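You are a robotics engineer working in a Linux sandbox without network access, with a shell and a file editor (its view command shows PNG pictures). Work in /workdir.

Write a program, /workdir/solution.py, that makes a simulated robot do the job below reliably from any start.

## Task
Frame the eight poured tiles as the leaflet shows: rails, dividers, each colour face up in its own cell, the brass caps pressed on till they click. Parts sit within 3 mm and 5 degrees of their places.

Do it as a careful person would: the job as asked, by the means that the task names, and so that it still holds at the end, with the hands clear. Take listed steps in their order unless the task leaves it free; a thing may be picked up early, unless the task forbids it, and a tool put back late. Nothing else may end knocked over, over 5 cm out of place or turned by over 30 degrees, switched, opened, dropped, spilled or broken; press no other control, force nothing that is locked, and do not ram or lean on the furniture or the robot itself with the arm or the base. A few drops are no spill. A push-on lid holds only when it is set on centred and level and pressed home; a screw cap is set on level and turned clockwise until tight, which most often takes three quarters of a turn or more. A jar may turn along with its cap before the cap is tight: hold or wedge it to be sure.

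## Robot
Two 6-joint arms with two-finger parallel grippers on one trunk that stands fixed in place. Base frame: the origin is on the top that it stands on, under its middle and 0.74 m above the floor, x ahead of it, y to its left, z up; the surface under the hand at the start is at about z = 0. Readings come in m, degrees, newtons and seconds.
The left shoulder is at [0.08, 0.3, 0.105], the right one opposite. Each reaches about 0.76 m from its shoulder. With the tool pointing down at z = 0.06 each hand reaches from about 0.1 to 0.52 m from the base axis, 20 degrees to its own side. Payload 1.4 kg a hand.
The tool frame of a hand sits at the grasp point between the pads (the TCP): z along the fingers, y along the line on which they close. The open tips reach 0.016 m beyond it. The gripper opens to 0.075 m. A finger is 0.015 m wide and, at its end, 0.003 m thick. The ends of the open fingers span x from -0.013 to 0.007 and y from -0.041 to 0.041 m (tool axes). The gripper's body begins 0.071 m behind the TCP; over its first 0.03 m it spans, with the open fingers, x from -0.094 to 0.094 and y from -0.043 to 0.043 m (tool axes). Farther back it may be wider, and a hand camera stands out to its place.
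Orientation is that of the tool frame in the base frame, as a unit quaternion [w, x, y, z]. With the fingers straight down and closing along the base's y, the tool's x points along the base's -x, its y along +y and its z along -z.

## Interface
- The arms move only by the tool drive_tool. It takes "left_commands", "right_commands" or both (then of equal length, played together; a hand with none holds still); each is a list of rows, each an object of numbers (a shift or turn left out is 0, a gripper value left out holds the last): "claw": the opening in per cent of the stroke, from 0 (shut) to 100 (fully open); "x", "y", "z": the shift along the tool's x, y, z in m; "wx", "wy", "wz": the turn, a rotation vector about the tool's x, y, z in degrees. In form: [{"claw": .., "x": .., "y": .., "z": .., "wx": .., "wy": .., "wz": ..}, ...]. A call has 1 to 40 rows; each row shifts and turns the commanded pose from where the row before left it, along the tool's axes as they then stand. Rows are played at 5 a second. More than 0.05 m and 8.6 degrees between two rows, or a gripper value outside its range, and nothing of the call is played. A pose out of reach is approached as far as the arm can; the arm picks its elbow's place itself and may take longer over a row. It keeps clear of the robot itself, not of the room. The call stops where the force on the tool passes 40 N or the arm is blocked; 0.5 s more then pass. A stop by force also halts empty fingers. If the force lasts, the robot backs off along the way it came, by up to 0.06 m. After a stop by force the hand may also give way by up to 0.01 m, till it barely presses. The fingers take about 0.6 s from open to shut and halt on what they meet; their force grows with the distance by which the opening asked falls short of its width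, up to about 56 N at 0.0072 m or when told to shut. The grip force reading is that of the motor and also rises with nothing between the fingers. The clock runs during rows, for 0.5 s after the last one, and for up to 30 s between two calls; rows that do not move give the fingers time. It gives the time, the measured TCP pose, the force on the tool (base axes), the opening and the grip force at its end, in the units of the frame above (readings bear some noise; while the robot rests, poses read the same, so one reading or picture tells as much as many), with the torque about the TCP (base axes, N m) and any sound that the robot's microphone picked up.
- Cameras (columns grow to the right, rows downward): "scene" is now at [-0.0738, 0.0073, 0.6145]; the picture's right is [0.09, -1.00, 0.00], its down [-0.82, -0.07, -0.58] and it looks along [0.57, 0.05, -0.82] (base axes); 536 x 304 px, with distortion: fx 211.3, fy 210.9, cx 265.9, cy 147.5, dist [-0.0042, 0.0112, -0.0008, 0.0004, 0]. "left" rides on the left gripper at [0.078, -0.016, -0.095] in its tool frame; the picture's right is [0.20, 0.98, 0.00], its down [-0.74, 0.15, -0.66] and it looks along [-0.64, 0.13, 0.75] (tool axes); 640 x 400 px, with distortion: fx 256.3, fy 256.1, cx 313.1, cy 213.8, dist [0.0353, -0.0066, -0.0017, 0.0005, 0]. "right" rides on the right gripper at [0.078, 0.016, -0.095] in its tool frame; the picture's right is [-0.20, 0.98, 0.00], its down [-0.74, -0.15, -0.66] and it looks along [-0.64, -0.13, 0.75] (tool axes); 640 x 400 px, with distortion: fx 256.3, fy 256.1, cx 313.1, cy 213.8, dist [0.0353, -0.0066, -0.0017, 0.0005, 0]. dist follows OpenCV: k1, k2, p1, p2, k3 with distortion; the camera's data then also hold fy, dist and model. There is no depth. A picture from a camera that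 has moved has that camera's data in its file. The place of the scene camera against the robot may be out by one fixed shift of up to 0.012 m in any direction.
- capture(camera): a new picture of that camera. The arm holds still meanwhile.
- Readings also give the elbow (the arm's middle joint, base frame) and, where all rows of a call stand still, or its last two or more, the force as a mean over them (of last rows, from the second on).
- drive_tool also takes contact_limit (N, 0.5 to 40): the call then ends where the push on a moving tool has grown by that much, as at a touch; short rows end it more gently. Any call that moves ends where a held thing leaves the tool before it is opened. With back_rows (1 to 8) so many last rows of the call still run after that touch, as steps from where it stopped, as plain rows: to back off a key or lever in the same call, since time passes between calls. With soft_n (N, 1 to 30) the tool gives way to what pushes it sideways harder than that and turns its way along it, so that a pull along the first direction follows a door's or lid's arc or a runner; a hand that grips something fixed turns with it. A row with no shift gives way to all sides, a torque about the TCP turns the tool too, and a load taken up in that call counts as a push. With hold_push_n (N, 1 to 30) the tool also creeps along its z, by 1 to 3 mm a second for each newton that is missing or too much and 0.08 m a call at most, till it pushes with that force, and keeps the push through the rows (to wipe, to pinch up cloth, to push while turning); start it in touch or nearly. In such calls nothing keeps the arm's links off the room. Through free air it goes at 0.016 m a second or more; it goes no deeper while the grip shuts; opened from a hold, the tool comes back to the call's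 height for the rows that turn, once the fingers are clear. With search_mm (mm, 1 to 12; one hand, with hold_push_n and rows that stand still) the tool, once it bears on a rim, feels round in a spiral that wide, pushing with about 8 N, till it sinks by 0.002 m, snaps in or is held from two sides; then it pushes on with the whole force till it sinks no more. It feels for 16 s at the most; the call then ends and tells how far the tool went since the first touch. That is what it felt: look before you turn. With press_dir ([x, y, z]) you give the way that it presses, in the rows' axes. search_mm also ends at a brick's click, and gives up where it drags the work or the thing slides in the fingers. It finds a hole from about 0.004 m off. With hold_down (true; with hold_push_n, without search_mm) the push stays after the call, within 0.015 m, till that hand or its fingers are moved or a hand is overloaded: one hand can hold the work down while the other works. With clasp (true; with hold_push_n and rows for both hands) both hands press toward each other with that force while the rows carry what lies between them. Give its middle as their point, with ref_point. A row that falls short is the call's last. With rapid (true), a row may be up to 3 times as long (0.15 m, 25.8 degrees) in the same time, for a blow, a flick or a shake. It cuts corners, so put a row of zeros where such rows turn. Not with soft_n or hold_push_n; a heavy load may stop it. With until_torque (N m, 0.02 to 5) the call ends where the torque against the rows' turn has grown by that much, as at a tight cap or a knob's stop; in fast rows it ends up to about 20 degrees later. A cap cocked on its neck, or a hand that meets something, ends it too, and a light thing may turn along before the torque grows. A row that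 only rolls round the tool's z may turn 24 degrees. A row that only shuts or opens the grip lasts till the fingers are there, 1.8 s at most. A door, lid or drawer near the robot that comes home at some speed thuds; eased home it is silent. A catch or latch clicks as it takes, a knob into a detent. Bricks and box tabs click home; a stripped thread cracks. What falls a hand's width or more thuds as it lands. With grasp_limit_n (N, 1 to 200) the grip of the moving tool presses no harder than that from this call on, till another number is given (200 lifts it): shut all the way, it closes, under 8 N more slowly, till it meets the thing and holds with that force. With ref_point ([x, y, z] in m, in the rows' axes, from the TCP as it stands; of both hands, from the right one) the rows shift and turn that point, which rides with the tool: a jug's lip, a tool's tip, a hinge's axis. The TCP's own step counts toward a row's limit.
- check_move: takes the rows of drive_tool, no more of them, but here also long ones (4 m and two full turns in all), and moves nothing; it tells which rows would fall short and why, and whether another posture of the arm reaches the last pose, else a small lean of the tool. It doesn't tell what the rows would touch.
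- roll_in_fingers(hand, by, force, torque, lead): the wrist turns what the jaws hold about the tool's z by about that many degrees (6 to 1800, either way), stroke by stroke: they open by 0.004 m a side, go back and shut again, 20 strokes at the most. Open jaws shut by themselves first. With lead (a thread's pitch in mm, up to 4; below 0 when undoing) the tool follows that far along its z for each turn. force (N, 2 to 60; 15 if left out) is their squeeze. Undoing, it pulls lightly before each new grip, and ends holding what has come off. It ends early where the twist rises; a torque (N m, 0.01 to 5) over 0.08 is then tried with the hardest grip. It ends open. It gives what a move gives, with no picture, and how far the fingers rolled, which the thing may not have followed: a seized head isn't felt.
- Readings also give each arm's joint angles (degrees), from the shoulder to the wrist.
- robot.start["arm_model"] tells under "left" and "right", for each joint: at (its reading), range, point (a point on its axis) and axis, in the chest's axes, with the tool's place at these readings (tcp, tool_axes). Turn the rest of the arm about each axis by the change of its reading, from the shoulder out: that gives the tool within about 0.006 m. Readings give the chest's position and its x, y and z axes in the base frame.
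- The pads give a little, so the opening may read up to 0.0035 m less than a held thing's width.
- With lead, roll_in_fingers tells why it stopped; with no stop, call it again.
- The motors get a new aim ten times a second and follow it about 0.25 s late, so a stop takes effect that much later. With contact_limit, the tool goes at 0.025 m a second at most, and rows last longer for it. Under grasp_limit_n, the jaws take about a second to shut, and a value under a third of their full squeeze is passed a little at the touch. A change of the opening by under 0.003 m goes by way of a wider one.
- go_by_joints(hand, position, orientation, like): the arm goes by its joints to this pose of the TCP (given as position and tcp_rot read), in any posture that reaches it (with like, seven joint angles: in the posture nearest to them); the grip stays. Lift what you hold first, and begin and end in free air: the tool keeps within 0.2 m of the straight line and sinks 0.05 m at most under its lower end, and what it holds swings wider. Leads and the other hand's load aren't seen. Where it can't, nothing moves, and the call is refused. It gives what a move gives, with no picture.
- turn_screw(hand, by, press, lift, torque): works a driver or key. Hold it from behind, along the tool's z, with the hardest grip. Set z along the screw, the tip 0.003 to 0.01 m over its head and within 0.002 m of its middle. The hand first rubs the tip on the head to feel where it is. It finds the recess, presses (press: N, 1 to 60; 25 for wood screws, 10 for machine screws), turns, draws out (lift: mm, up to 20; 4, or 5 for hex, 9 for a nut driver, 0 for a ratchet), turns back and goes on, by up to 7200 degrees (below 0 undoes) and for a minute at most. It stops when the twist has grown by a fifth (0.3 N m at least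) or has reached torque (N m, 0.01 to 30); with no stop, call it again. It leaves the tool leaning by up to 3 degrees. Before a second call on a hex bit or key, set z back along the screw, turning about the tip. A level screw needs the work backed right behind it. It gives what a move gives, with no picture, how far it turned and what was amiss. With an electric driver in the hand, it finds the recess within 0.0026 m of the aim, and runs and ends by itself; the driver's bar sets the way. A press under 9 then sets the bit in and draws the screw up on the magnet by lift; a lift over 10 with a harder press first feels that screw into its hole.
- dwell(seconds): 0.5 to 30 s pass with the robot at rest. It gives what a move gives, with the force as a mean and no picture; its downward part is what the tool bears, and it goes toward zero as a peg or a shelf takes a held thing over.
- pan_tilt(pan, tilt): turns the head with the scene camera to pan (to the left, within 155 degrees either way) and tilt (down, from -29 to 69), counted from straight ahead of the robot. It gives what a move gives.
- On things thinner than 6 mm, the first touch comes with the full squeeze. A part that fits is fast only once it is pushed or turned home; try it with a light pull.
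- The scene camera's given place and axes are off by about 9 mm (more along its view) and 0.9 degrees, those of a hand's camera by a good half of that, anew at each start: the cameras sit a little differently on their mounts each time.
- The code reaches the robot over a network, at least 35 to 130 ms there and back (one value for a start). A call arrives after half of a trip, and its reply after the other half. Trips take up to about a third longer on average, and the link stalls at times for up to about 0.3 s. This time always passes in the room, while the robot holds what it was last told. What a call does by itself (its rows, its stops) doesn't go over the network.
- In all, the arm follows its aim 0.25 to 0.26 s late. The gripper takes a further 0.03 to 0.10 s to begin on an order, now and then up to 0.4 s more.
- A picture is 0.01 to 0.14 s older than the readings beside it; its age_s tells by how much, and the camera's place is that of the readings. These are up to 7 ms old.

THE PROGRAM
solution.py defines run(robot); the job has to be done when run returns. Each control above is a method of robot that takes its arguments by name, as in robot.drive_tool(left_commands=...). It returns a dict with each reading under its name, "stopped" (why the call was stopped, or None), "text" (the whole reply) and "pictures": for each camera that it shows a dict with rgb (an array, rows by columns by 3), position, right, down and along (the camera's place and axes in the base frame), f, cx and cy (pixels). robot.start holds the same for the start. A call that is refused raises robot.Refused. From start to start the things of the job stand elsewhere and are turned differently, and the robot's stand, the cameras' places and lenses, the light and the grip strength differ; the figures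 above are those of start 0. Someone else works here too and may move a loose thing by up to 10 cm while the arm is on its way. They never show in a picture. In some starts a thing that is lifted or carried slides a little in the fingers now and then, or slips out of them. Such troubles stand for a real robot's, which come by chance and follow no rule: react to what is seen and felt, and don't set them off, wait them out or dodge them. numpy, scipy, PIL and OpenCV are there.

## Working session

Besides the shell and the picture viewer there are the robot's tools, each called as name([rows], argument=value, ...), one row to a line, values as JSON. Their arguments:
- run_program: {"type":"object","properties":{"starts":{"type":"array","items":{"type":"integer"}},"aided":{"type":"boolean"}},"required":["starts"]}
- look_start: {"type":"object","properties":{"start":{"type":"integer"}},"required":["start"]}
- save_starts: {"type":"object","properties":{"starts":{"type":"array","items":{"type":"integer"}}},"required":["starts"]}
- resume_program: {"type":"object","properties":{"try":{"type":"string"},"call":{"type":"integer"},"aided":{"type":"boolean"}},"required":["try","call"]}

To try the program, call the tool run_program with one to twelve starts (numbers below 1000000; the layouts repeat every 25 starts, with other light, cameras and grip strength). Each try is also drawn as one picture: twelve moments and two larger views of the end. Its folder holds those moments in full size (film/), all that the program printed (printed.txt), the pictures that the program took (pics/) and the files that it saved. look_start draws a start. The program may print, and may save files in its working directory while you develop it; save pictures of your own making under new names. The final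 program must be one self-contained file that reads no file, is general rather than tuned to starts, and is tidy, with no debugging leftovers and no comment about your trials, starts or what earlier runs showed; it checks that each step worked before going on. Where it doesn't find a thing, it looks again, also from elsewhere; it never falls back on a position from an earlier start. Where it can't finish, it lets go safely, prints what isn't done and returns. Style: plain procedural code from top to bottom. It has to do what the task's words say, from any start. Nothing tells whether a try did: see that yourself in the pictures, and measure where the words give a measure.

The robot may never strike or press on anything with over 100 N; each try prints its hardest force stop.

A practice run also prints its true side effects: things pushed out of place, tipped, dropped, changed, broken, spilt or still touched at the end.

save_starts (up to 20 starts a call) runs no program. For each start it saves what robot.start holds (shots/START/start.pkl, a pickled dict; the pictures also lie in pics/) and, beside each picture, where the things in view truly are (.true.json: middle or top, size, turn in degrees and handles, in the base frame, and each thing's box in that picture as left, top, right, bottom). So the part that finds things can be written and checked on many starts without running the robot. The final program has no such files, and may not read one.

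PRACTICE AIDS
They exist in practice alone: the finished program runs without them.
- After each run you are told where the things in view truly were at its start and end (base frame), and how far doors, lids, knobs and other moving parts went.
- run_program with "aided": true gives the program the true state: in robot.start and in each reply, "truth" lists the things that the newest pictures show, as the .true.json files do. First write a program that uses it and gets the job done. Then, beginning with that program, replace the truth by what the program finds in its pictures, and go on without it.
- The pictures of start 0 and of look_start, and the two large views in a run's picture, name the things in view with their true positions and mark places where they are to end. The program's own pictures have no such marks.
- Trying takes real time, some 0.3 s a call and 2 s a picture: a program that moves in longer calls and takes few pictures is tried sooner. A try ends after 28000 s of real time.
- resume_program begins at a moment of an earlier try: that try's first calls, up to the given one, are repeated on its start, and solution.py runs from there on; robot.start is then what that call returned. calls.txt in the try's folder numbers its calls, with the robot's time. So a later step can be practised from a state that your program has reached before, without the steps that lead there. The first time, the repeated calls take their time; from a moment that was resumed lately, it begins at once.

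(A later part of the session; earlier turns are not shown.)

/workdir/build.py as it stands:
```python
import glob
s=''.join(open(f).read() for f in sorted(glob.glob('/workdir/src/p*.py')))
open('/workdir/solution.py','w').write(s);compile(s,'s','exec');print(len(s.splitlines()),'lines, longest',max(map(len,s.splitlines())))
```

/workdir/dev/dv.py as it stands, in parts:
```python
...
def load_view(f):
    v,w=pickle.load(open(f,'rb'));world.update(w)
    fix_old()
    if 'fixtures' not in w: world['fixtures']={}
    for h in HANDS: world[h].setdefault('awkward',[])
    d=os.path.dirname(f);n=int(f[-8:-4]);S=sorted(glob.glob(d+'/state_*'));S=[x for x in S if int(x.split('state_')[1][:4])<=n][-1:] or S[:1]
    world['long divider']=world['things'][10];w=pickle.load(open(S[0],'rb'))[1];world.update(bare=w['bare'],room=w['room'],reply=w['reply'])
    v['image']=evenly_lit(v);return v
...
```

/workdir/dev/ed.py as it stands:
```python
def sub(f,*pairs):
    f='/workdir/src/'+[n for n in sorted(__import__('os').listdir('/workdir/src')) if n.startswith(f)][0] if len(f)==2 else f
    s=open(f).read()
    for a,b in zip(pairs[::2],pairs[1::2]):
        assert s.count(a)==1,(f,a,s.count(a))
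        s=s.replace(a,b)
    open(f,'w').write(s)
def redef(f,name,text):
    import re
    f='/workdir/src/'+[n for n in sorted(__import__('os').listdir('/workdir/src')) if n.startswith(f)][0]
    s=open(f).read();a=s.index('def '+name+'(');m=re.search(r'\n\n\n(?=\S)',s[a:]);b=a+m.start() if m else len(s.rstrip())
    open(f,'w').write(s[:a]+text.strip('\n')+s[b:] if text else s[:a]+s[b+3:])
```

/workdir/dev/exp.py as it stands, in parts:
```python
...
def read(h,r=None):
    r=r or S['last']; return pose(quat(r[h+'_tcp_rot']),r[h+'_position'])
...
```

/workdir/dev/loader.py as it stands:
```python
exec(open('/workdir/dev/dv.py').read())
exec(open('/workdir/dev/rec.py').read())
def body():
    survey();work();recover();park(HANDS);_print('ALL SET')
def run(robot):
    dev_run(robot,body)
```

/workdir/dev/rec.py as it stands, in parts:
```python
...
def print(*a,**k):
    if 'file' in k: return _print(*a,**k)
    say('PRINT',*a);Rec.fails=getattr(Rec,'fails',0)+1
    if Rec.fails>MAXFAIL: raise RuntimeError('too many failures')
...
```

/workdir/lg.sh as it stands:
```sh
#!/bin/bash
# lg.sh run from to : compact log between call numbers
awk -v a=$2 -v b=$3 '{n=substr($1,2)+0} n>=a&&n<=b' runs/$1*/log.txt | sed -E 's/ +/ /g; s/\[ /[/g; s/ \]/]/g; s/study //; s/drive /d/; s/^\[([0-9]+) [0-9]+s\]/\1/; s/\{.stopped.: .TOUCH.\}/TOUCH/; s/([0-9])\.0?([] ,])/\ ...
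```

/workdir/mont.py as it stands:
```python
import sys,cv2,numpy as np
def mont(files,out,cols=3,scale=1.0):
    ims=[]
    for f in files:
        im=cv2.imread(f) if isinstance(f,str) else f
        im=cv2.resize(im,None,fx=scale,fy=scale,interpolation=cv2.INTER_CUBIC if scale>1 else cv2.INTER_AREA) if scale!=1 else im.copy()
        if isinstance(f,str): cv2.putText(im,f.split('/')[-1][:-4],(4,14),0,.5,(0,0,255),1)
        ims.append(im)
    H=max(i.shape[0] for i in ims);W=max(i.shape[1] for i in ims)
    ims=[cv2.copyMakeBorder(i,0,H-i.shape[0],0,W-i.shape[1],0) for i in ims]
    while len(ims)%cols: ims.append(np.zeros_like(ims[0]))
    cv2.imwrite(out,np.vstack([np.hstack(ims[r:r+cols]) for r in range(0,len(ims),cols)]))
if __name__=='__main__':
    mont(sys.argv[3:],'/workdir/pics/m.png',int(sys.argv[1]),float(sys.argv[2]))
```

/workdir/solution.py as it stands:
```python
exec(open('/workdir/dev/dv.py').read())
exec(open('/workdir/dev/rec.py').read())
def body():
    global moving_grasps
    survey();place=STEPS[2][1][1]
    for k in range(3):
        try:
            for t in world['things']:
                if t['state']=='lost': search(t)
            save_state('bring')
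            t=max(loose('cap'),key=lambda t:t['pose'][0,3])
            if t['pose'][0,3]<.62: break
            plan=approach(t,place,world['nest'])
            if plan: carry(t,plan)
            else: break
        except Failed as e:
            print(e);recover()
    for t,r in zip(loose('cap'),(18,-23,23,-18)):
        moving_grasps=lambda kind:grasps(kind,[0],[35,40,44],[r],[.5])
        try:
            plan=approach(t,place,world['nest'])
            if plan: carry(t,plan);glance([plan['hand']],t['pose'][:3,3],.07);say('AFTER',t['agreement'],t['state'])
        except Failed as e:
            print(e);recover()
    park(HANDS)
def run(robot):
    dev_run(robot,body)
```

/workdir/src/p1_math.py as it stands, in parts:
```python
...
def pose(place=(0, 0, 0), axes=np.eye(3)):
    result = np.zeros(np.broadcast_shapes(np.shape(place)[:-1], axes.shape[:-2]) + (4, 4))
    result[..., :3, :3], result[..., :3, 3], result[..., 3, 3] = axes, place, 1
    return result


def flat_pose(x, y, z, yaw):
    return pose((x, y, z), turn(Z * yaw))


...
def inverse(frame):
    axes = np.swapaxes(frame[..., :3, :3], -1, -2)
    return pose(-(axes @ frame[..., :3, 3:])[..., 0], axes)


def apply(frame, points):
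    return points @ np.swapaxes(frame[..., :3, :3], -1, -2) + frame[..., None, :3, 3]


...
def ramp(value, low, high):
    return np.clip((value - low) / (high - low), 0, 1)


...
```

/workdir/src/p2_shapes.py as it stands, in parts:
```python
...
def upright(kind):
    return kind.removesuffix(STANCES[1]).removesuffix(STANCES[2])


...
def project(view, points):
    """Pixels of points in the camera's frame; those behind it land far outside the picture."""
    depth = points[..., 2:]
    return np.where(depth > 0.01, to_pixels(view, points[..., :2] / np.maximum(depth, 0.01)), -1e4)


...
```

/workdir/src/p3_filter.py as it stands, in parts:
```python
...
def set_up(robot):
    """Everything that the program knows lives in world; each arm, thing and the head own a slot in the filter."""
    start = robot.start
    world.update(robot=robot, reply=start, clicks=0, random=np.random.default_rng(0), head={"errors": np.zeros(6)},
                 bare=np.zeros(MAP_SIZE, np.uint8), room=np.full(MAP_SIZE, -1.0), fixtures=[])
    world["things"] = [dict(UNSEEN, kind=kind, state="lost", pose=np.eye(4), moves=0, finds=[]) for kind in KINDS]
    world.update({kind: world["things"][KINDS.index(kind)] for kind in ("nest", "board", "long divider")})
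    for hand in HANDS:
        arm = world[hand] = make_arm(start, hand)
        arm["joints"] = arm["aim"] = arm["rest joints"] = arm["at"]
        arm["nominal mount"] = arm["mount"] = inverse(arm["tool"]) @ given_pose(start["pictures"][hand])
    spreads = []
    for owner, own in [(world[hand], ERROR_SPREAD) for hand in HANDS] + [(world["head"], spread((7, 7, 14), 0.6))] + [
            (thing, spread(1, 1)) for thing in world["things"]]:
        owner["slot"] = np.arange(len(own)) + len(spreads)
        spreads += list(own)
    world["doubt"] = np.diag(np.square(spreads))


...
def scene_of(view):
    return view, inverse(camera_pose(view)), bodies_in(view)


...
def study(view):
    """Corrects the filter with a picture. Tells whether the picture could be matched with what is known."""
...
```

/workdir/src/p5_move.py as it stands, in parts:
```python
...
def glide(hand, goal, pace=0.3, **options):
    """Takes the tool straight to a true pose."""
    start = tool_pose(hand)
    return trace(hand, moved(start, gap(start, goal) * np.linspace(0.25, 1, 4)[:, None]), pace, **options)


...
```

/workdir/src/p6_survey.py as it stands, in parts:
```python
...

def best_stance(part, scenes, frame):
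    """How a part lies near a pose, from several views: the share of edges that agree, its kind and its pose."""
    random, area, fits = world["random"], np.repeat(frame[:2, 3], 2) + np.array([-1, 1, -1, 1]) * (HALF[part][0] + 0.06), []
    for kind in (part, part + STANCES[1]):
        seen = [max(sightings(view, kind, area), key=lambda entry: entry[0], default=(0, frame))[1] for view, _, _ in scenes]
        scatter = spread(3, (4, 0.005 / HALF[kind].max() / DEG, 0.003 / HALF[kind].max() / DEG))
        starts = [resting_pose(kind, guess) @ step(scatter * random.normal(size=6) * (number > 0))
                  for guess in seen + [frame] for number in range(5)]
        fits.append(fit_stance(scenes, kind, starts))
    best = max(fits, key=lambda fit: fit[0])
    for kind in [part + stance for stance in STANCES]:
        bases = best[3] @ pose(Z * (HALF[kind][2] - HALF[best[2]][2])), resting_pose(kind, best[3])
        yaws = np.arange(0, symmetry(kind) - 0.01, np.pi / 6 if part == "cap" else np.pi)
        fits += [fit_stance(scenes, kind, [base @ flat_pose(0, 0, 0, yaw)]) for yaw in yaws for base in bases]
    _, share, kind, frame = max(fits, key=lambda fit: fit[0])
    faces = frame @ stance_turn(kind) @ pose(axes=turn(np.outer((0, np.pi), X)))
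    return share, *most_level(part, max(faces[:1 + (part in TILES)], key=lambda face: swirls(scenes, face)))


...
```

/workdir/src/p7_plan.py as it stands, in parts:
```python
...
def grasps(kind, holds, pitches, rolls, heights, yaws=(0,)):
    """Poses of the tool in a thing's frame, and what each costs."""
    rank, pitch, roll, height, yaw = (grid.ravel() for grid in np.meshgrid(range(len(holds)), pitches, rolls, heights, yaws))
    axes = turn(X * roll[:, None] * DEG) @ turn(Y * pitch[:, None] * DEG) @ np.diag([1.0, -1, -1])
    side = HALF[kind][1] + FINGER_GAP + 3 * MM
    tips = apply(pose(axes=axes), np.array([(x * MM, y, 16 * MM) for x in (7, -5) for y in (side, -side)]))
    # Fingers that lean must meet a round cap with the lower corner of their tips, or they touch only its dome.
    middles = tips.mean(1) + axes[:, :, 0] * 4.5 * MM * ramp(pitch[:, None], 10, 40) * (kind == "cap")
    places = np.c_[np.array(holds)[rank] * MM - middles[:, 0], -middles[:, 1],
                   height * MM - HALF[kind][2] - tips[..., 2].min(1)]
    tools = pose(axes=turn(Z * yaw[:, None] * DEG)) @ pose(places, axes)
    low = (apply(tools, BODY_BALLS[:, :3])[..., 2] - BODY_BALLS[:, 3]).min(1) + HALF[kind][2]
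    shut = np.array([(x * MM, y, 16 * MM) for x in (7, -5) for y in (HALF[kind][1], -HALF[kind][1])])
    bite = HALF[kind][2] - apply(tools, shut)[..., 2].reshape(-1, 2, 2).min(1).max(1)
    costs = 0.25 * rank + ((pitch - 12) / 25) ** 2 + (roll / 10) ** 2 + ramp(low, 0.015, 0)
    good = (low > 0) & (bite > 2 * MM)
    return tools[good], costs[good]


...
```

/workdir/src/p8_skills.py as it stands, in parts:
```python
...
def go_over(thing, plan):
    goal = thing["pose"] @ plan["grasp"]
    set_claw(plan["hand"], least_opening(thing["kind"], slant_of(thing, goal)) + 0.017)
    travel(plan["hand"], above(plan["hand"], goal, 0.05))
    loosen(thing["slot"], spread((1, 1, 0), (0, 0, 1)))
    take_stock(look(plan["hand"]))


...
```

```bash
cd /workdir; export OPENBLAS_NUM_THREADS=1; cat > t.py <<'E'
exec(open('dev/dv.py').read())
_fs=fit_stance
def fit_stance(*a):
    r=_fs(*a);print('   ',a[1],'->',r[2],'merit %.1f share %.2f'%r[:2],r[3][:3,3]*1000,'tilt %.0f'%(np.arccos(min(1,r[3][2,2]))/DEG));return r
ims=[]
for r,ns,p in (('163',(46,48,50),(.652,-.353)),('188',(64,66,68),(.637,-.371))):
    S=[]
    for n in ns:
        v=load_view(f'runs/033_start{r}/view_{n:04d}.pkl');study(v);S.append(scene_of(v))
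    sh,k,F=best_stance('cap',S,flat_pose(*p,.0065,0));print(r,sh,k,F[:3,3]*1000)
    for v,o,_ in S:
        u=project(v,apply(o,F[None,:3,3]))[0];im=cv2.getRectSubPix(v['rgb'][...,::-1].copy(),(80,80),tuple(u.tolist()));ims.append(cv2.resize(im,None,fx=5,fy=5,interpolation=cv2.INTER_CUBIC));print(inverse(o)[:3,3]*1000)
mont(ims,'pics/m.png',3,1)
E
python3 t.py | awk '!s[$0]++' | head -90
```

```text
Traceback (most recent call last):
  File "/workdir/t.py", line 9, in <module>
    v=load_view(f'runs/033_start{r}/view_{n:04d}.pkl');study(v);S.append(scene_of(v))
  File "<string>", line 58, in load_view
  File "/workdir/src/p3_filter.py", line 287, in evenly_lit
    _, colours, owners = cast(rays, bodies_in(view))
                                    ~~~~~~~~~^^^^^^
  File "/workdir/src/p3_filter.py", line 136, in bodies_in
    fixtures = [(SHAPES[fixture["kind"]], outer @ fixture["pose"], False) for fixture in world["fixtures"]]
                        ~~~~~~~^^^^^^^^
TypeError: string indices must be integers, not 'str'
```

```bash
cd /workdir; export OPENBLAS_NUM_THREADS=1; sed -i "s/^    f=world.get('fixtures',{}).*/    world.setdefault('fixtures',[])/; s/world\['fixtures'\]={}/world['fixtures']=[]/" dev/dv.py; python3 t.py | awk '!s[$0]++' | head -90
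```

```text
    cap -> cap merit 26.0 share 0.93 [ 664.45 -352.14    8.38] tilt 3
    cap on its side -> cap merit 16.5 share 0.74 [ 657.82 -352.74   13.06] tilt 7
    cap -> cap merit 26.0 share 0.93 [ 664.18 -352.13    8.6 ] tilt 3
    cap -> cap merit 26.0 share 0.93 [ 664.84 -352.03    8.13] tilt 4
    cap on its side -> cap on its side merit 13.4 share 0.62 [ 664.74 -352.24    7.81] tilt 20
    cap on its side -> cap on its side merit 11.0 share 0.61 [ 666.8  -351.75    6.43] tilt 21
    cap on its side -> cap on its side merit 12.9 share 0.61 [ 661.45 -351.82    9.36] tilt 17
    cap on its side -> cap on its side merit 21.7 share 0.72 [ 660.02 -351.99   11.35] tilt 22
    cap on its side -> cap on its side merit 7.3 share 0.57 [ 659.79 -351.69   10.39] tilt 12
    cap on its side -> cap on its side merit 8.2 share 0.57 [ 660.51 -351.59    9.86] tilt 12
    cap on its side -> cap on its side merit 6.3 share 0.58 [ 663.93 -351.48    6.97] tilt 14
    cap on its side -> cap on its side merit 8.5 share 0.61 [ 666.33 -351.1     5.19] tilt 15
    cap on its side -> cap on its side merit 12.6 share 0.72 [ 668.3  -350.51    4.12] tilt 10
    cap on its side -> cap on its side merit 9.5 share 0.68 [ 668.17 -350.45    4.03] tilt 12
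    cap on its side -> cap on its side merit 8.1 share 0.64 [ 663.44 -351.39    6.44] tilt 13
    cap on its side -> cap on its side merit 19.7 share 0.83 [ 666.35 -350.37    4.99] tilt 8
    cap on its side -> cap on its side merit 24.9 share 0.90 [ 663.71 -351.98    5.74] tilt 4
    cap on its side -> cap on its side merit 21.2 share 0.84 [ 663.33 -352.07    5.97] tilt 13
    cap on its side -> cap on its side merit 21.3 share 0.86 [ 664.89 -351.87    5.02] tilt 3
    cap on its side -> cap on its side merit 21.9 share 0.87 [ 662.32 -352.26    7.09] tilt 6
    cap on its side -> cap on its side merit 19.9 share 0.82 [ 664.88 -353.15    5.88] tilt 6
    cap on its side -> cap on its side merit 15.3 share 0.75 [ 664.55 -352.76    5.78] tilt 8
    cap on its side -> cap on its side merit 23.1 share 0.88 [ 664.39 -353.33    6.95] tilt 8
    cap on its side -> cap on its side merit 25.5 share 0.93 [ 664.34 -353.32    6.91] tilt 8
    cap on its side -> cap on its side merit 17.5 share 0.71 [ 666.03 -352.17    5.98] tilt 4
    cap on its side -> cap on its side merit 28.5 share 0.85 [ 665.48 -352.21    6.74] tilt 7
    cap on its side -> cap on its side merit 20.0 share 0.72 [ 665.53 -352.88    7.07] tilt 2
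    cap on its side -> cap on its side merit 8.0 share 0.59 [ 666.55 -351.6     6.57] tilt 20
    cap upside down -> cap upside down merit 20.9 share 0.72 [ 661.72 -352.4     7.77] tilt 7
    cap upside down -> cap upside down merit 23.4 share 0.72 [ 661.92 -352.26    7.76] tilt 3
163 0.8524590163934426 cap on its side [ 665.48 -352.21    6.74]
[ 511.09 -371.78  112.09]
[ 571.92 -295.69  153.17]
[ 513.66 -367.86  113.7 ]
    cap -> cap merit 27.5 share 0.99 [ 646.58 -370.1     9.13] tilt 2
    cap on its side -> cap merit 26.4 share 0.96 [ 644.79 -370.22   10.42] tilt 3
    cap -> cap merit 27.5 share 1.00 [ 647.48 -370.08    8.5 ] tilt 1
    cap -> cap merit 27.5 share 1.00 [ 648.36 -370.      7.89] tilt 1
    cap on its side -> cap on its side merit 22.3 share 0.77 [ 646.47 -371.28    8.3 ] tilt 7
    cap on its side -> cap on its side merit 26.9 share 0.77 [ 648.72 -370.03    7.42] tilt 7
    cap on its side -> cap on its side merit 22.5 share 0.75 [ 646.22 -370.12    9.02] tilt 20
    cap on its side -> cap on its side merit 20.6 share 0.74 [ 647.19 -370.26    8.39] tilt 21
    cap on its side -> cap on its side merit 16.7 share 0.68 [ 643.77 -370.53   10.71] tilt 19
    cap on its side -> cap on its side merit 27.2 share 0.81 [ 648.27 -368.71    6.48] tilt 16
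    cap on its side -> cap on its side merit 25.9 share 0.83 [ 640.33 -370.51   10.75] tilt 2
    cap on its side -> cap on its side merit 24.1 share 0.93 [ 644.12 -369.04    9.25] tilt 12
    cap on its side -> cap on its side merit 28.0 share 1.00 [ 645.08 -368.92    8.43] tilt 7
    cap on its side -> cap on its side merit 28.3 share 1.00 [ 645.6  -368.94    8.08] tilt 9
    cap on its side -> cap on its side merit 25.6 share 0.99 [ 646.13 -369.12    7.71] tilt 10
    cap on its side -> cap on its side merit 27.0 share 1.00 [ 646.22 -368.92    7.77] tilt 8
    cap on its side -> cap on its side merit 28.0 share 1.00 [ 645.94 -370.16    6.42] tilt 8
    cap on its side -> cap on its side merit 28.0 share 1.00 [ 646.22 -370.15    6.28] tilt 4
    cap on its side -> cap on its side merit 26.8 share 0.98 [ 644.74 -370.28    8.16] tilt 14
    cap on its side -> cap on its side merit 26.8 share 0.98 [ 646.19 -370.17    7.43] tilt 14
    cap on its side -> cap on its side merit 28.5 share 1.00 [ 645.61 -371.47    8.13] tilt 7
    cap on its side -> cap on its side merit 25.9 share 0.97 [ 646.49 -371.23    7.24] tilt 6
    cap on its side -> cap on its side merit 27.3 share 0.99 [ 645.03 -371.43    8.87] tilt 11
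    cap on its side -> cap on its side merit 26.0 share 1.00 [ 646.3  -371.44    7.66] tilt 7
    cap on its side -> cap on its side merit 31.5 share 0.90 [ 645.36 -370.34    8.63] tilt 7
    cap on its side -> cap on its side merit 33.1 share 0.90 [ 644.74 -370.41    8.85] tilt 5
    cap on its side -> cap on its side merit 19.0 share 0.72 [ 645.4 -369.9    9.8] tilt 22
    cap on its side -> cap on its side merit 21.3 share 0.77 [ 646.74 -370.89    8.16] tilt 4
    cap upside down -> cap upside down merit 17.1 share 0.70 [ 645.81 -370.      6.84] tilt 2
    cap upside down -> cap upside down merit 24.6 share 0.78 [ 645.93 -370.38    6.63] tilt 4
188 0.9032258064516129 cap on its side [ 644.74 -370.41    8.85]
[ 498.05 -378.02  111.09]
[ 562.   -310.05  147.43]
[ 500.3  -379.35  109.29]
```

View /workdir/pics/m.png

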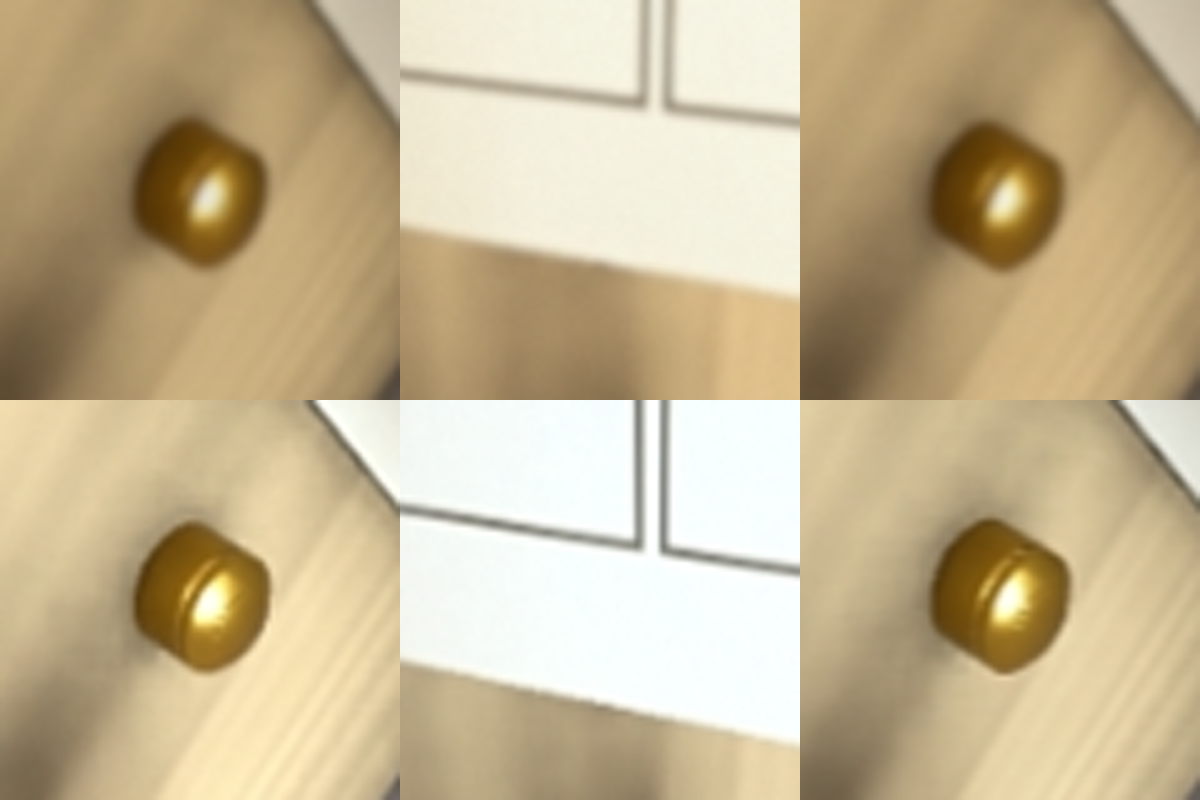

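```bash
cd /workdir; export OPENBLAS_NUM_THREADS=1; cat > /tmp/e6.py <<'E'
exec(open('/workdir/dev/ed.py').read())
sub('p6','''def best_stance(part, scenes, frame):
    """How a part lies near a pose, from several views: the share of edges that agree, its kind and its pose."""
''','''def best_stance(part, scenes, frame, touched):
    """How a part lies near a pose, from several views: the share of edges that agree, its kind and its pose.

    One that the fingers have not touched is likely to be upright.
    """
''','''    _, share, kind, frame = max(fits, key=lambda fit: fit[0])
''','''    _, share, kind, frame = max(fits, key=lambda fit: fit[0] * (1 if touched or fit[2] == part else 0.65))
''','best_stance(part, scenes, frame)\n','best_stance(part, scenes, frame, thing["touched"])\n')
sub('p3','''    world["things"] = [dict(UNSEEN, kind=kind, state="lost", pose=np.eye(4), moves=0, finds=[]) for kind in KINDS]
''','''    world["things"] = [dict(UNSEEN, kind=kind, state="lost", pose=np.eye(4), touched=False, moves=0, finds=[])
                       for kind in KINDS]
''')
sub('p8','''    goal = thing["pose"] @ plan["grasp"]
    glide(hand, true_chain''','''    goal, thing["touched"] = thing["pose"] @ plan["grasp"], True
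    glide(hand, true_chain''')
sub('p7','+ (roll / 10) ** 2 + ramp(low, 0.015, 0)','+ (roll / 10) ** 2 + 6 * (np.abs(roll) > 20) + ramp(low, 0.015, 0)')
E
python3 /tmp/e6.py && cp dev/loader.py solution.py && mkdir -p dev/src_034 && cp src/*.py dev/src_034/ && python3 -c "exec(open('dev/dv.py').read())" && echo ok; rm -f runs/032*/view_* runs/032*/state_*
```

```text
ok
```

run_program(starts=[163,216,213,204,207,211], aided=true)

```text
start 163: the program ran to its end; ended at 918 s after 685 calls; force stops 0; side effects: none; picture: runs/034_start163/film.png
truly, at the start (base frame, m): long frame rail middle [0.503, -0.179, 0.006], turned -89.0 degrees; short frame rail middle [0.274, -0.362, 0.006], turned 8.0 degrees; long frame rail middle [0.243, -0.143, 0.006], turned -85.0 degrees; short frame rail middle [0.283, -0.415, 0.006], turned 1.0 degrees; long divider middle [0.187, -0.483, 0.005], turned -16.0 degrees; short divider middle [0.426, -0.436, 0.005], turned -104.0 degrees; short divider middle [0.521, -0.493, 0.005], turned 159.0 degrees; short divider middle [0.63, -0.497, 0.005], turned -108.0 degrees; teal poured tile middle [0.116, 0.092, 0.01], turned 152.0 degrees; gold poured tile middle [0.226, 0.256, 0.01], turned 102.0 degrees; cream poured tile middle [0.459, 0.115, 0.01], turned 34.0 degrees; green poured tile middle [0.121, -0.04, 0.01], turned 77.0 degrees; blue poured tile middle [0.362, 0.23, 0.01], turned 102.0 degrees; purple poured tile middle [0.489, 0.214, 0.01], turned 120.0 degrees; pink poured tile middle [0.28, 0.092, 0.01], turned 81.0 degrees; red poured tile middle [0.358, 0.121, 0.01], turned 125.0 degrees
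truly, at the end (base frame, m): long frame rail middle [0.294, -0.175, 0.019], turned -90.0 degrees; short frame rail middle [0.364, -0.308, 0.019], turned 0.0 degrees; long frame rail middle [0.433, -0.174, 0.019], turned -90.0 degrees; short frame rail middle [0.364, -0.041, 0.019], turned 0.0 degrees; long divider middle [0.363, -0.175, 0.018], turned 91.0 degrees; short divider middle [0.362, -0.111, 0.018], turned -1.0 degrees; short divider middle [0.364, -0.239, 0.018], turned 180.0 degrees; short divider middle [0.363, -0.175, 0.018], turned -1.0 degrees; teal poured tile middle [0.394, -0.08, 0.023], turned 90.0 degrees; gold poured tile middle [0.396, -0.144, 0.023], turned -1.0 degrees; cream poured tile middle [0.396, -0.207, 0.023], turned 0.0 degrees; green poured tile middle [0.395, -0.272, 0.023], turned -90.0 degrees; blue poured tile middle [0.33, -0.078, 0.023], turned -180.0 degrees; purple poured tile middle [0.33, -0.143, 0.023], turned -180.0 degrees; pink poured tile middle [0.33, -0.206, 0.023], turned 90.0 degrees; red poured tile middle [0.332, -0.271, 0.023], turned 90.0 degrees
ALL SET

start 216: the program ran to its end; ended at 775 s after 544 calls; force stops 0; side effects: none; picture: runs/034_start216/film.png
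truly, at the start (base frame, m): long frame rail middle [0.45, 0.004, 0.006], turned -88.0 degrees; short frame rail middle [0.25, -0.149, 0.006], turned 2.0 degrees; long frame rail middle [0.116, -0.061, 0.006], turned 90.0 degrees; short frame rail middle [0.198, -0.235, 0.006], turned 2.0 degrees; long divider middle [0.31, -0.282, 0.005], turned 1.0 degrees; short divider middle [0.587, -0.314, 0.005], turned -165.0 degrees; short divider middle [0.536, -0.246, 0.005], turned 168.0 degrees; short divider middle [0.447, -0.312, 0.005], turned 178.0 degrees; teal poured tile middle [0.564, 0.374, 0.01], turned 132.0 degrees; cream poured tile middle [0.26, 0.402, 0.01], turned 124.0 degrees; green poured tile middle [0.121, 0.18, 0.01], turned -76.0 degrees; blue poured tile middle [0.391, 0.419, 0.01], turned 152.0 degrees; purple poured tile middle [0.421, 0.284, 0.01], turned 62.0 degrees; pink poured tile middle [0.216, 0.25, 0.01], turned 68.0 degrees; red poured tile middle [0.305, 0.25, 0.01], turned -125.0 degrees; corner cap middle [0.166, -0.026, 0.007], turned 102.0 degrees
truly, at the end (base frame, m): long frame rail middle [0.382, 0.026, 0.019], turned -90.0 degrees; short frame rail middle [0.313, 0.159, 0.019], turned 0.0 degrees; long frame rail middle [0.243, 0.026, 0.019], turned 90.0 degrees; short frame rail middle [0.312, -0.108, 0.019], turned 0.0 degrees; long divider middle [0.312, 0.026, 0.018], turned 90.0 degrees; short divider middle [0.312, 0.026, 0.018], turned 180.0 degrees; short divider middle [0.312, -0.038, 0.018], turned 180.0 degrees; short divider middle [0.313, 0.09, 0.018], turned 179.0 degrees; teal poured tile middle [0.346, 0.121, 0.023], turned 90.0 degrees; gold poured tile middle [0.345, 0.057, 0.023], turned 90.0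 degrees; cream poured tile middle [0.344, -0.006, 0.023], turned -180.0 degrees; green poured tile middle [0.346, -0.071, 0.023], turned -90.0 degrees; blue poured tile middle [0.28, 0.122, 0.023], turned 180.0 degrees; purple poured tile middle [0.28, 0.058, 0.023], turned 90.0 degrees; pink poured tile middle [0.281, -0.006, 0.023], turned 180.0 degrees; red poured tile middle [0.281, -0.071, 0.023], turned 180.0 degrees
ALL SET

start 213: the program ran to its end; ended at 910 s after 671 calls; force stops 0; side effects: none; picture: runs/034_start213/film.png
truly, at the start (base frame, m): long frame rail middle [0.503, -0.179, 0.006], turned -89.0 degrees; short frame rail middle [0.274, -0.362, 0.006], turned 8.0 degrees; long frame rail middle [0.243, -0.143, 0.006], turned -85.0 degrees; short frame rail middle [0.283, -0.415, 0.006], turned 1.0 degrees; long divider middle [0.187, -0.483, 0.005], turned -16.0 degrees; short divider middle [0.426, -0.436, 0.005], turned -104.0 degrees; short divider middle [0.521, -0.493, 0.005], turned 159.0 degrees; short divider middle [0.63, -0.497, 0.005], turned -108.0 degrees; teal poured tile middle [0.116, 0.092, 0.01], turned 152.0 degrees; gold poured tile middle [0.226, 0.256, 0.01], turned 102.0 degrees; cream poured tile middle [0.459, 0.115, 0.01], turned 34.0 degrees; green poured tile middle [0.121, -0.04, 0.01], turned 77.0 degrees; blue poured tile middle [0.362, 0.23, 0.01], turned 102.0 degrees; purple poured tile middle [0.489, 0.214, 0.01], turned 120.0 degrees; pink poured tile middle [0.28, 0.092, 0.01], turned 81.0 degrees; red poured tile middle [0.358, 0.121, 0.01], turned 125.0 degrees
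truly, at the end (base frame, m): long frame rail middle [0.294, -0.175, 0.019], turned -90.0 degrees; short frame rail middle [0.364, -0.308, 0.019], turned 0.0 degrees; long frame rail middle [0.433, -0.174, 0.019], turned -90.0 degrees; short frame rail middle [0.363, -0.041, 0.019], turned 0.0 degrees; long divider middle [0.363, -0.173, 0.018], turned 89.0 degrees; short divider middle [0.364, -0.109, 0.018], turned 0.0 degrees; short divider middle [0.363, -0.238, 0.018], turned 179.0 degrees; short divider middle [0.363, -0.173, 0.018], turned -1.0 degrees; teal poured tile middle [0.396, -0.077, 0.023], turned 90.0 degrees; gold poured tile middle [0.396, -0.141, 0.023], turned -1.0 degrees; cream poured tile middle [0.394, -0.207, 0.023], turned 0.0 degrees; green poured tile middle [0.394, -0.27, 0.023], turned -90.0 degrees; blue poured tile middle [0.33, -0.078, 0.023], turned -180.0 degrees; purple poured tile middle [0.331, -0.141, 0.023], turned -179.0 degrees; pink poured tile middle [0.33, -0.204, 0.023], turned 90.0 degrees; red poured tile middle [0.331, -0.271, 0.023], turned 180.0 degrees
ALL SET

start 204: the program ran to its end; ended at 858 s after 663 calls; force stops 0; side effects: none; picture: runs/034_start204/film.png
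truly, at the start (base frame, m): long frame rail middle [0.498, -0.103, 0.006], turned -91.0 degrees; short frame rail middle [0.26, -0.292, 0.006], turned 8.0 degrees; long frame rail middle [0.152, -0.037, 0.006], turned -97.0 degrees; short frame rail middle [0.214, -0.147, 0.006], turned -92.0 degrees; long divider middle [0.33, -0.375, 0.005], turned 2.0 degrees; short divider middle [0.441, -0.305, 0.005], turned 171.0 degrees; short divider middle [0.46, -0.43, 0.005], turned -169.0 degrees; short divider middle [0.605, -0.359, 0.005], turned 72.0 degrees; teal poured tile middle [0.501, 0.17, 0.01], turned 84.0 degrees; gold poured tile middle [0.292, 0.333, 0.01], turned 121.0 degrees; cream poured tile middle [0.429, 0.259, 0.01], turned -61.0 degrees; green poured tile middle [0.424, 0.136, 0.01], turned 17.0 degrees; blue poured tile middle [0.333, 0.23, 0.01], turned -67.0 degrees; purple poured tile middle [0.246, 0.125, 0.01], turned -102.0 degrees; pink poured tile middle [0.125, 0.178, 0.01], turned -151.0 degrees; red poured tile middle [0.46, 0.35, 0.01], turned -130.0 degrees
truly, at the end (base frame, m): long frame rail middle [0.293, -0.075, 0.019], turned -90.0 degrees; short frame rail middle [0.363, -0.208, 0.019], turned 0.0 degrees; long frame rail middle [0.432, -0.075, 0.019], turned -90.0 degrees; short frame rail middle [0.362, 0.059, 0.019], turned 180.0 degrees; long divider middle [0.362, -0.074, 0.018], turned 90.0 degrees; short divider middle [0.363, -0.01, 0.018], turned 180.0 degrees; short divider middle [0.362, -0.138, 0.018], turned 180.0 degrees; short divider middle [0.363, -0.074, 0.018], turned 180.0 degrees; teal poured tile middle [0.395, 0.021, 0.023], turned 180.0 degrees; gold poured tile middle [0.394, -0.043,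 0.023], turned -180.0 degrees; cream poured tile middle [0.394, -0.106, 0.023], turned 0.0 degrees; green poured tile middle [0.396, -0.171, 0.023], turned 90.0 degrees; blue poured tile middle [0.331, 0.022, 0.023], turned 0.0 degrees; purple poured tile middle [0.33, -0.041, 0.023], turned 0.0 degrees; pink poured tile middle [0.33, -0.106, 0.023], turned 91.0 degrees; red poured tile middle [0.329, -0.17, 0.023], turned 180.0 degrees
ALL SET

start 207: the program ran to its end; ended at 798 s after 595 calls; force stops 0; side effects: none; picture: runs/034_start207/film.png
truly, at the start (base frame, m): long frame rail middle [0.512, 0.105, 0.006], turned -90.0 degrees; short frame rail middle [0.1, -0.054, 0.006], turned 97.0 degrees; long frame rail middle [0.244, 0.053, 0.006], turned -94.0 degrees; short frame rail middle [0.265, -0.179, 0.006], turned 6.0 degrees; long divider middle [0.284, -0.263, 0.005], turned -2.0 degrees; short divider middle [0.62, -0.156, 0.005], turned 74.0 degrees; short divider middle [0.445, -0.161, 0.005], turned -92.0 degrees; short divider middle [0.532, -0.13, 0.005], turned -145.0 degrees; teal poured tile middle [0.555, 0.45, 0.01], turned -121.0 degrees; gold poured tile middle [0.109, 0.1, 0.01], turned 87.0 degrees; cream poured tile middle [0.496, 0.365, 0.01], turned -33.0 degrees; green poured tile middle [0.318, 0.302, 0.01], turned 171.0 degrees; blue poured tile middle [0.275, 0.445, 0.01], turned 156.0 degrees; purple poured tile middle [0.397, 0.393, 0.01], turned 166.0 degrees; pink poured tile middle [0.222, 0.295, 0.01], turned -147.0 degrees; red poured tile middle [0.391, 0.303, 0.01], turned -92.0 degrees
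truly, at the end (base frame, m): long frame rail middle [0.294, 0.074, 0.019], turned -90.0 degrees; short frame rail middle [0.364, 0.208, 0.019], turned -180.0 degrees; long frame rail middle [0.433, 0.074, 0.019], turned -90.0 degrees; short frame rail middle [0.363, -0.059, 0.019], turned 0.0 degrees; long divider middle [0.365, 0.076, 0.018], turned 90.0 degrees; short divider middle [0.365, 0.076, 0.018], turned -1.0 degrees; short divider middle [0.364, 0.011, 0.018], turned 179.0 degrees; short divider middle [0.364, 0.14, 0.018], turned 180.0 degrees; teal poured tile middle [0.396, 0.171, 0.023], turned -180.0 degrees; gold poured tile middle [0.396, 0.108, 0.023], turned -90.0 degrees; cream poured tile middle [0.396, 0.044, 0.023], turned 0.0 degrees; green poured tile middle [0.397, -0.021, 0.023], turned -90.0 degrees; blue poured tile middle [0.331, 0.171, 0.023], turned 180.0 degrees; purple poured tile middle [0.331, 0.108, 0.023], turned 179.0 degrees; pink poured tile middle [0.332, 0.043, 0.023], turned -91.0 degrees; red poured tile middle [0.332, -0.019, 0.023], turned -1.0 degrees
ALL SET

start 211: the program ran to its end; ended at 834 s after 656 calls; force stops 0; side effects: none; picture: runs/034_start211/film.png
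truly, at the start (base frame, m): long frame rail middle [0.511, -0.201, 0.006], turned -92.0 degrees; short frame rail middle [0.248, -0.35, 0.006], turned 178.0 degrees; long frame rail middle [0.228, -0.13, 0.006], turned -84.0 degrees; short frame rail middle [0.289, -0.422, 0.006], turned -157.0 degrees; long divider middle [0.31, -0.508, 0.005], turned -1.0 degrees; short divider middle [0.33, -0.547, 0.005], turned -177.0 degrees; short divider middle [0.464, -0.422, 0.005], turned -98.0 degrees; short divider middle [0.624, -0.358, 0.005], turned -11.0 degrees; teal poured tile middle [0.158, 0.002, 0.01], turned -102.0 degrees; gold poured tile middle [0.339, 0.259, 0.01], turned -15.0 degrees; cream poured tile middle [0.536, 0.154, 0.01], turned -164.0 degrees; green poured tile middle [0.092, 0.121, 0.01], turned -142.0 degrees; blue poured tile middle [0.437, 0.243, 0.01], turned -49.0 degrees; purple poured tile middle [0.454, 0.112, 0.01], turned -156.0 degrees; pink poured tile middle [0.214, 0.096, 0.01], turned 67.0 degrees; red poured tile middle [0.332, 0.118, 0.01], turned -117.0 degrees
truly, at the end (base frame, m): long frame rail middle [0.294, -0.175, 0.019], turned -90.0 degrees; short frame rail middle [0.363, -0.309, 0.019], turned 180.0 degrees; long frame rail middle [0.433, -0.176, 0.019], turned -90.0 degrees; short frame rail middle [0.363, -0.042, 0.019], turned 180.0 degrees; long divider middle [0.363, -0.176, 0.018], turned 89.0 degrees; short divider middle [0.363, -0.24, 0.018], turned 180.0 degrees; short divider middle [0.364, -0.112, 0.018], turned 0.0 degrees; short divider middle [0.364, -0.176, 0.018], turned 0.0 degrees; teal poured tile middle [0.395, -0.08, 0.023], turned 180.0 degrees; gold poured tile middle [0.396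, -0.145, 0.023], turned 0.0 degrees; cream poured tile middle [0.396, -0.208, 0.023], turned -90.0 degrees; green poured tile middle [0.395, -0.273, 0.023], turned 90.0 degrees; blue poured tile middle [0.332, -0.079, 0.023], turned -90.0 degrees; purple poured tile middle [0.331, -0.144, 0.023], turned 180.0 degrees; pink poured tile middle [0.33, -0.208, 0.023], turned 90.0 degrees; red poured tile middle [0.33, -0.272, 0.023], turned 180.0 degrees
ALL SET
```

```bash
cd /workdir; for r in 163 216 213 204 207 211; do echo == $r; ./lg.sh 034_start$r 0 9999 150 | grep -E "PRINT|real|SITS False|UNMATCHED|ADJUST|MAKEROOM|FINAL|EXAMINED|PUT|NONE|Error" | head -40; done
```

```text
== 163
38 EXAMINED False cap [590 -659 69] tilt 0 from [590 -659] []
50 EXAMINED True cap [664 -352 7] tilt 0 from [664 -353] []
265 PUT cap 1 [542 -295 7]
429 PUT short divider 1 [486 -448 5]
666 ADJUST teal 2.5
684 FINAL [1.3, 0.2, 0.8, 1.5, 0.8, 1.2, 0.9, 0.8, 0.6, 1.3, 0.7, 0.5, 0.7, 2, 0.9, 1.3, 1.3, 0.9, 0.9, 1]
685 real 1325.426840543747
== 216
38 EXAMINED True cap [154 -8 7] tilt 0 from [155 -9] []
376 PUT gold 1 [184 462 10]
543 FINAL [0.5, 1.2, 0.9, 0.8, 0.5, 0.1, 0.6, 0.4, 0.9, 0.6, 0.9, 1, 1.4, 0.2, 0.6, 1.4, 1.3, 1.3, 0.4, 0.8]
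544 real 1054.247654914856
== 213
38 EXAMINED False cap [570 -650 69] tilt 0 from [570 -650] []
50 EXAMINED True cap [650 -343 7] tilt 0 from [636 -345] []
264 PUT cap 1 [464 -426 7]
305 PUT cap 1 [513 -401 7]
430 PUT short divider 1 [510 -411 5]
670 FINAL [0.9, 0.7, 1.1, 0.8, 1.3, 1.1, 0.6, 1.1, 1, 1.4, 0.9, 1.4, 1.5, 1.8, 0.7, 0.9, 1, 1.7, 2.1, 0.2]
671 real 1326.9293491840363
== 204
31 PRINT Trying again: the long rail is not where it was
39 r UNMATCHED 0.04 cam 0 
39 EXAMINED True long rail [533 -35 6] tilt 0 from [529 -34] [([0.527, -0.041, 0.006], -86, 0)]
417 PUT short divider 1 [487 -310 5]
662 FINAL [0.3, 1, 1.3, 0.6, 0.9, 0.6, 0.5, 0.6, 0.6, 1.1, 0.1, 0.7, 0.5, 0.3, 0.5, 1.7, 1.1, 1.2, 0.4, 1.5]
663 real 1277.9112129211426
== 207
38 EXAMINED True cap [240 -118 7] tilt 0 from [240 -119] []
354 PRINT Trying again: the short divider is not where it was
362 EXAMINED True short divider [583 -201 5] tilt 0 from [582 -201] [([0.577, -0.202, 0.005], 73, 0)]
576 ADJUST pink 2.8
594 FINAL [0.5, 1.2, 1.2, 0.4, 1.1, 0.4, 0.1, 0.8, 1, 0.7, 1, 1.5, 0.5, 1.5, 0.9, 1.4, 0.4, 1.9, 0.2, 2.2]
595 real 1121.665766954422
== 211
30 r UNMATCHED 0.00 cam 0 
36 EXAMINED True cap [713 -444 7] tilt 0 from [700 -444] []
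46 EXAMINED True cap [557 -457 7] tilt 0 from [544 -448] []
309 ADJUST long divider 1.0
343 PUT short divider 1 [314 -474 5]
399 PUT short divider 1 [488 -403 5]
502 PUT cream 1 [371 42 10]
655 FINAL [0.9, 1, 0.6, 1.4, 1.1, 0.5, 0.5, 1, 0.4, 1.2, 0.8, 0.9, 0.5, 1.8, 1, 1.2, 1.7, 0.4, 0.8, 1.1]
656 real 1188.1717970371246
```

```bash
cd /workdir; python3 build.py; cp solution.py dev/built_035.py; rm -f runs/034*/view_* runs/033*/view_* runs/034*/state_* runs/033*/state_*; cat > judge.py <<'E'
# judge.py < text of "truly, at the end" lines
import re,sys,numpy as np
def judge(line):
    T=[(n.strip(),np.array(eval(p))*1000,float(a)) for n,p,a in re.findall(r'([a-z ]+) middle (\[.*?\]), turned (-?[\d.]+)',line)]
    R=[p for n,p,a in T if 'rail' in n];c=np.mean(R,0);out=[]
    cells=dict(zip("teal gold cream green blue purple pink red".split(),[(x,y) for x in (32,-32) for y in (96,32,-32,-96)]))
    for n,p,a in T:
        if 'tile' in n: out.append(np.linalg.norm(p[:2]-c[:2]-cells[n.split()[0]]))
    return np.round(out,1)
for l in sys.stdin: print(judge(l))
E
```

```text
2266 lines, longest 131
```

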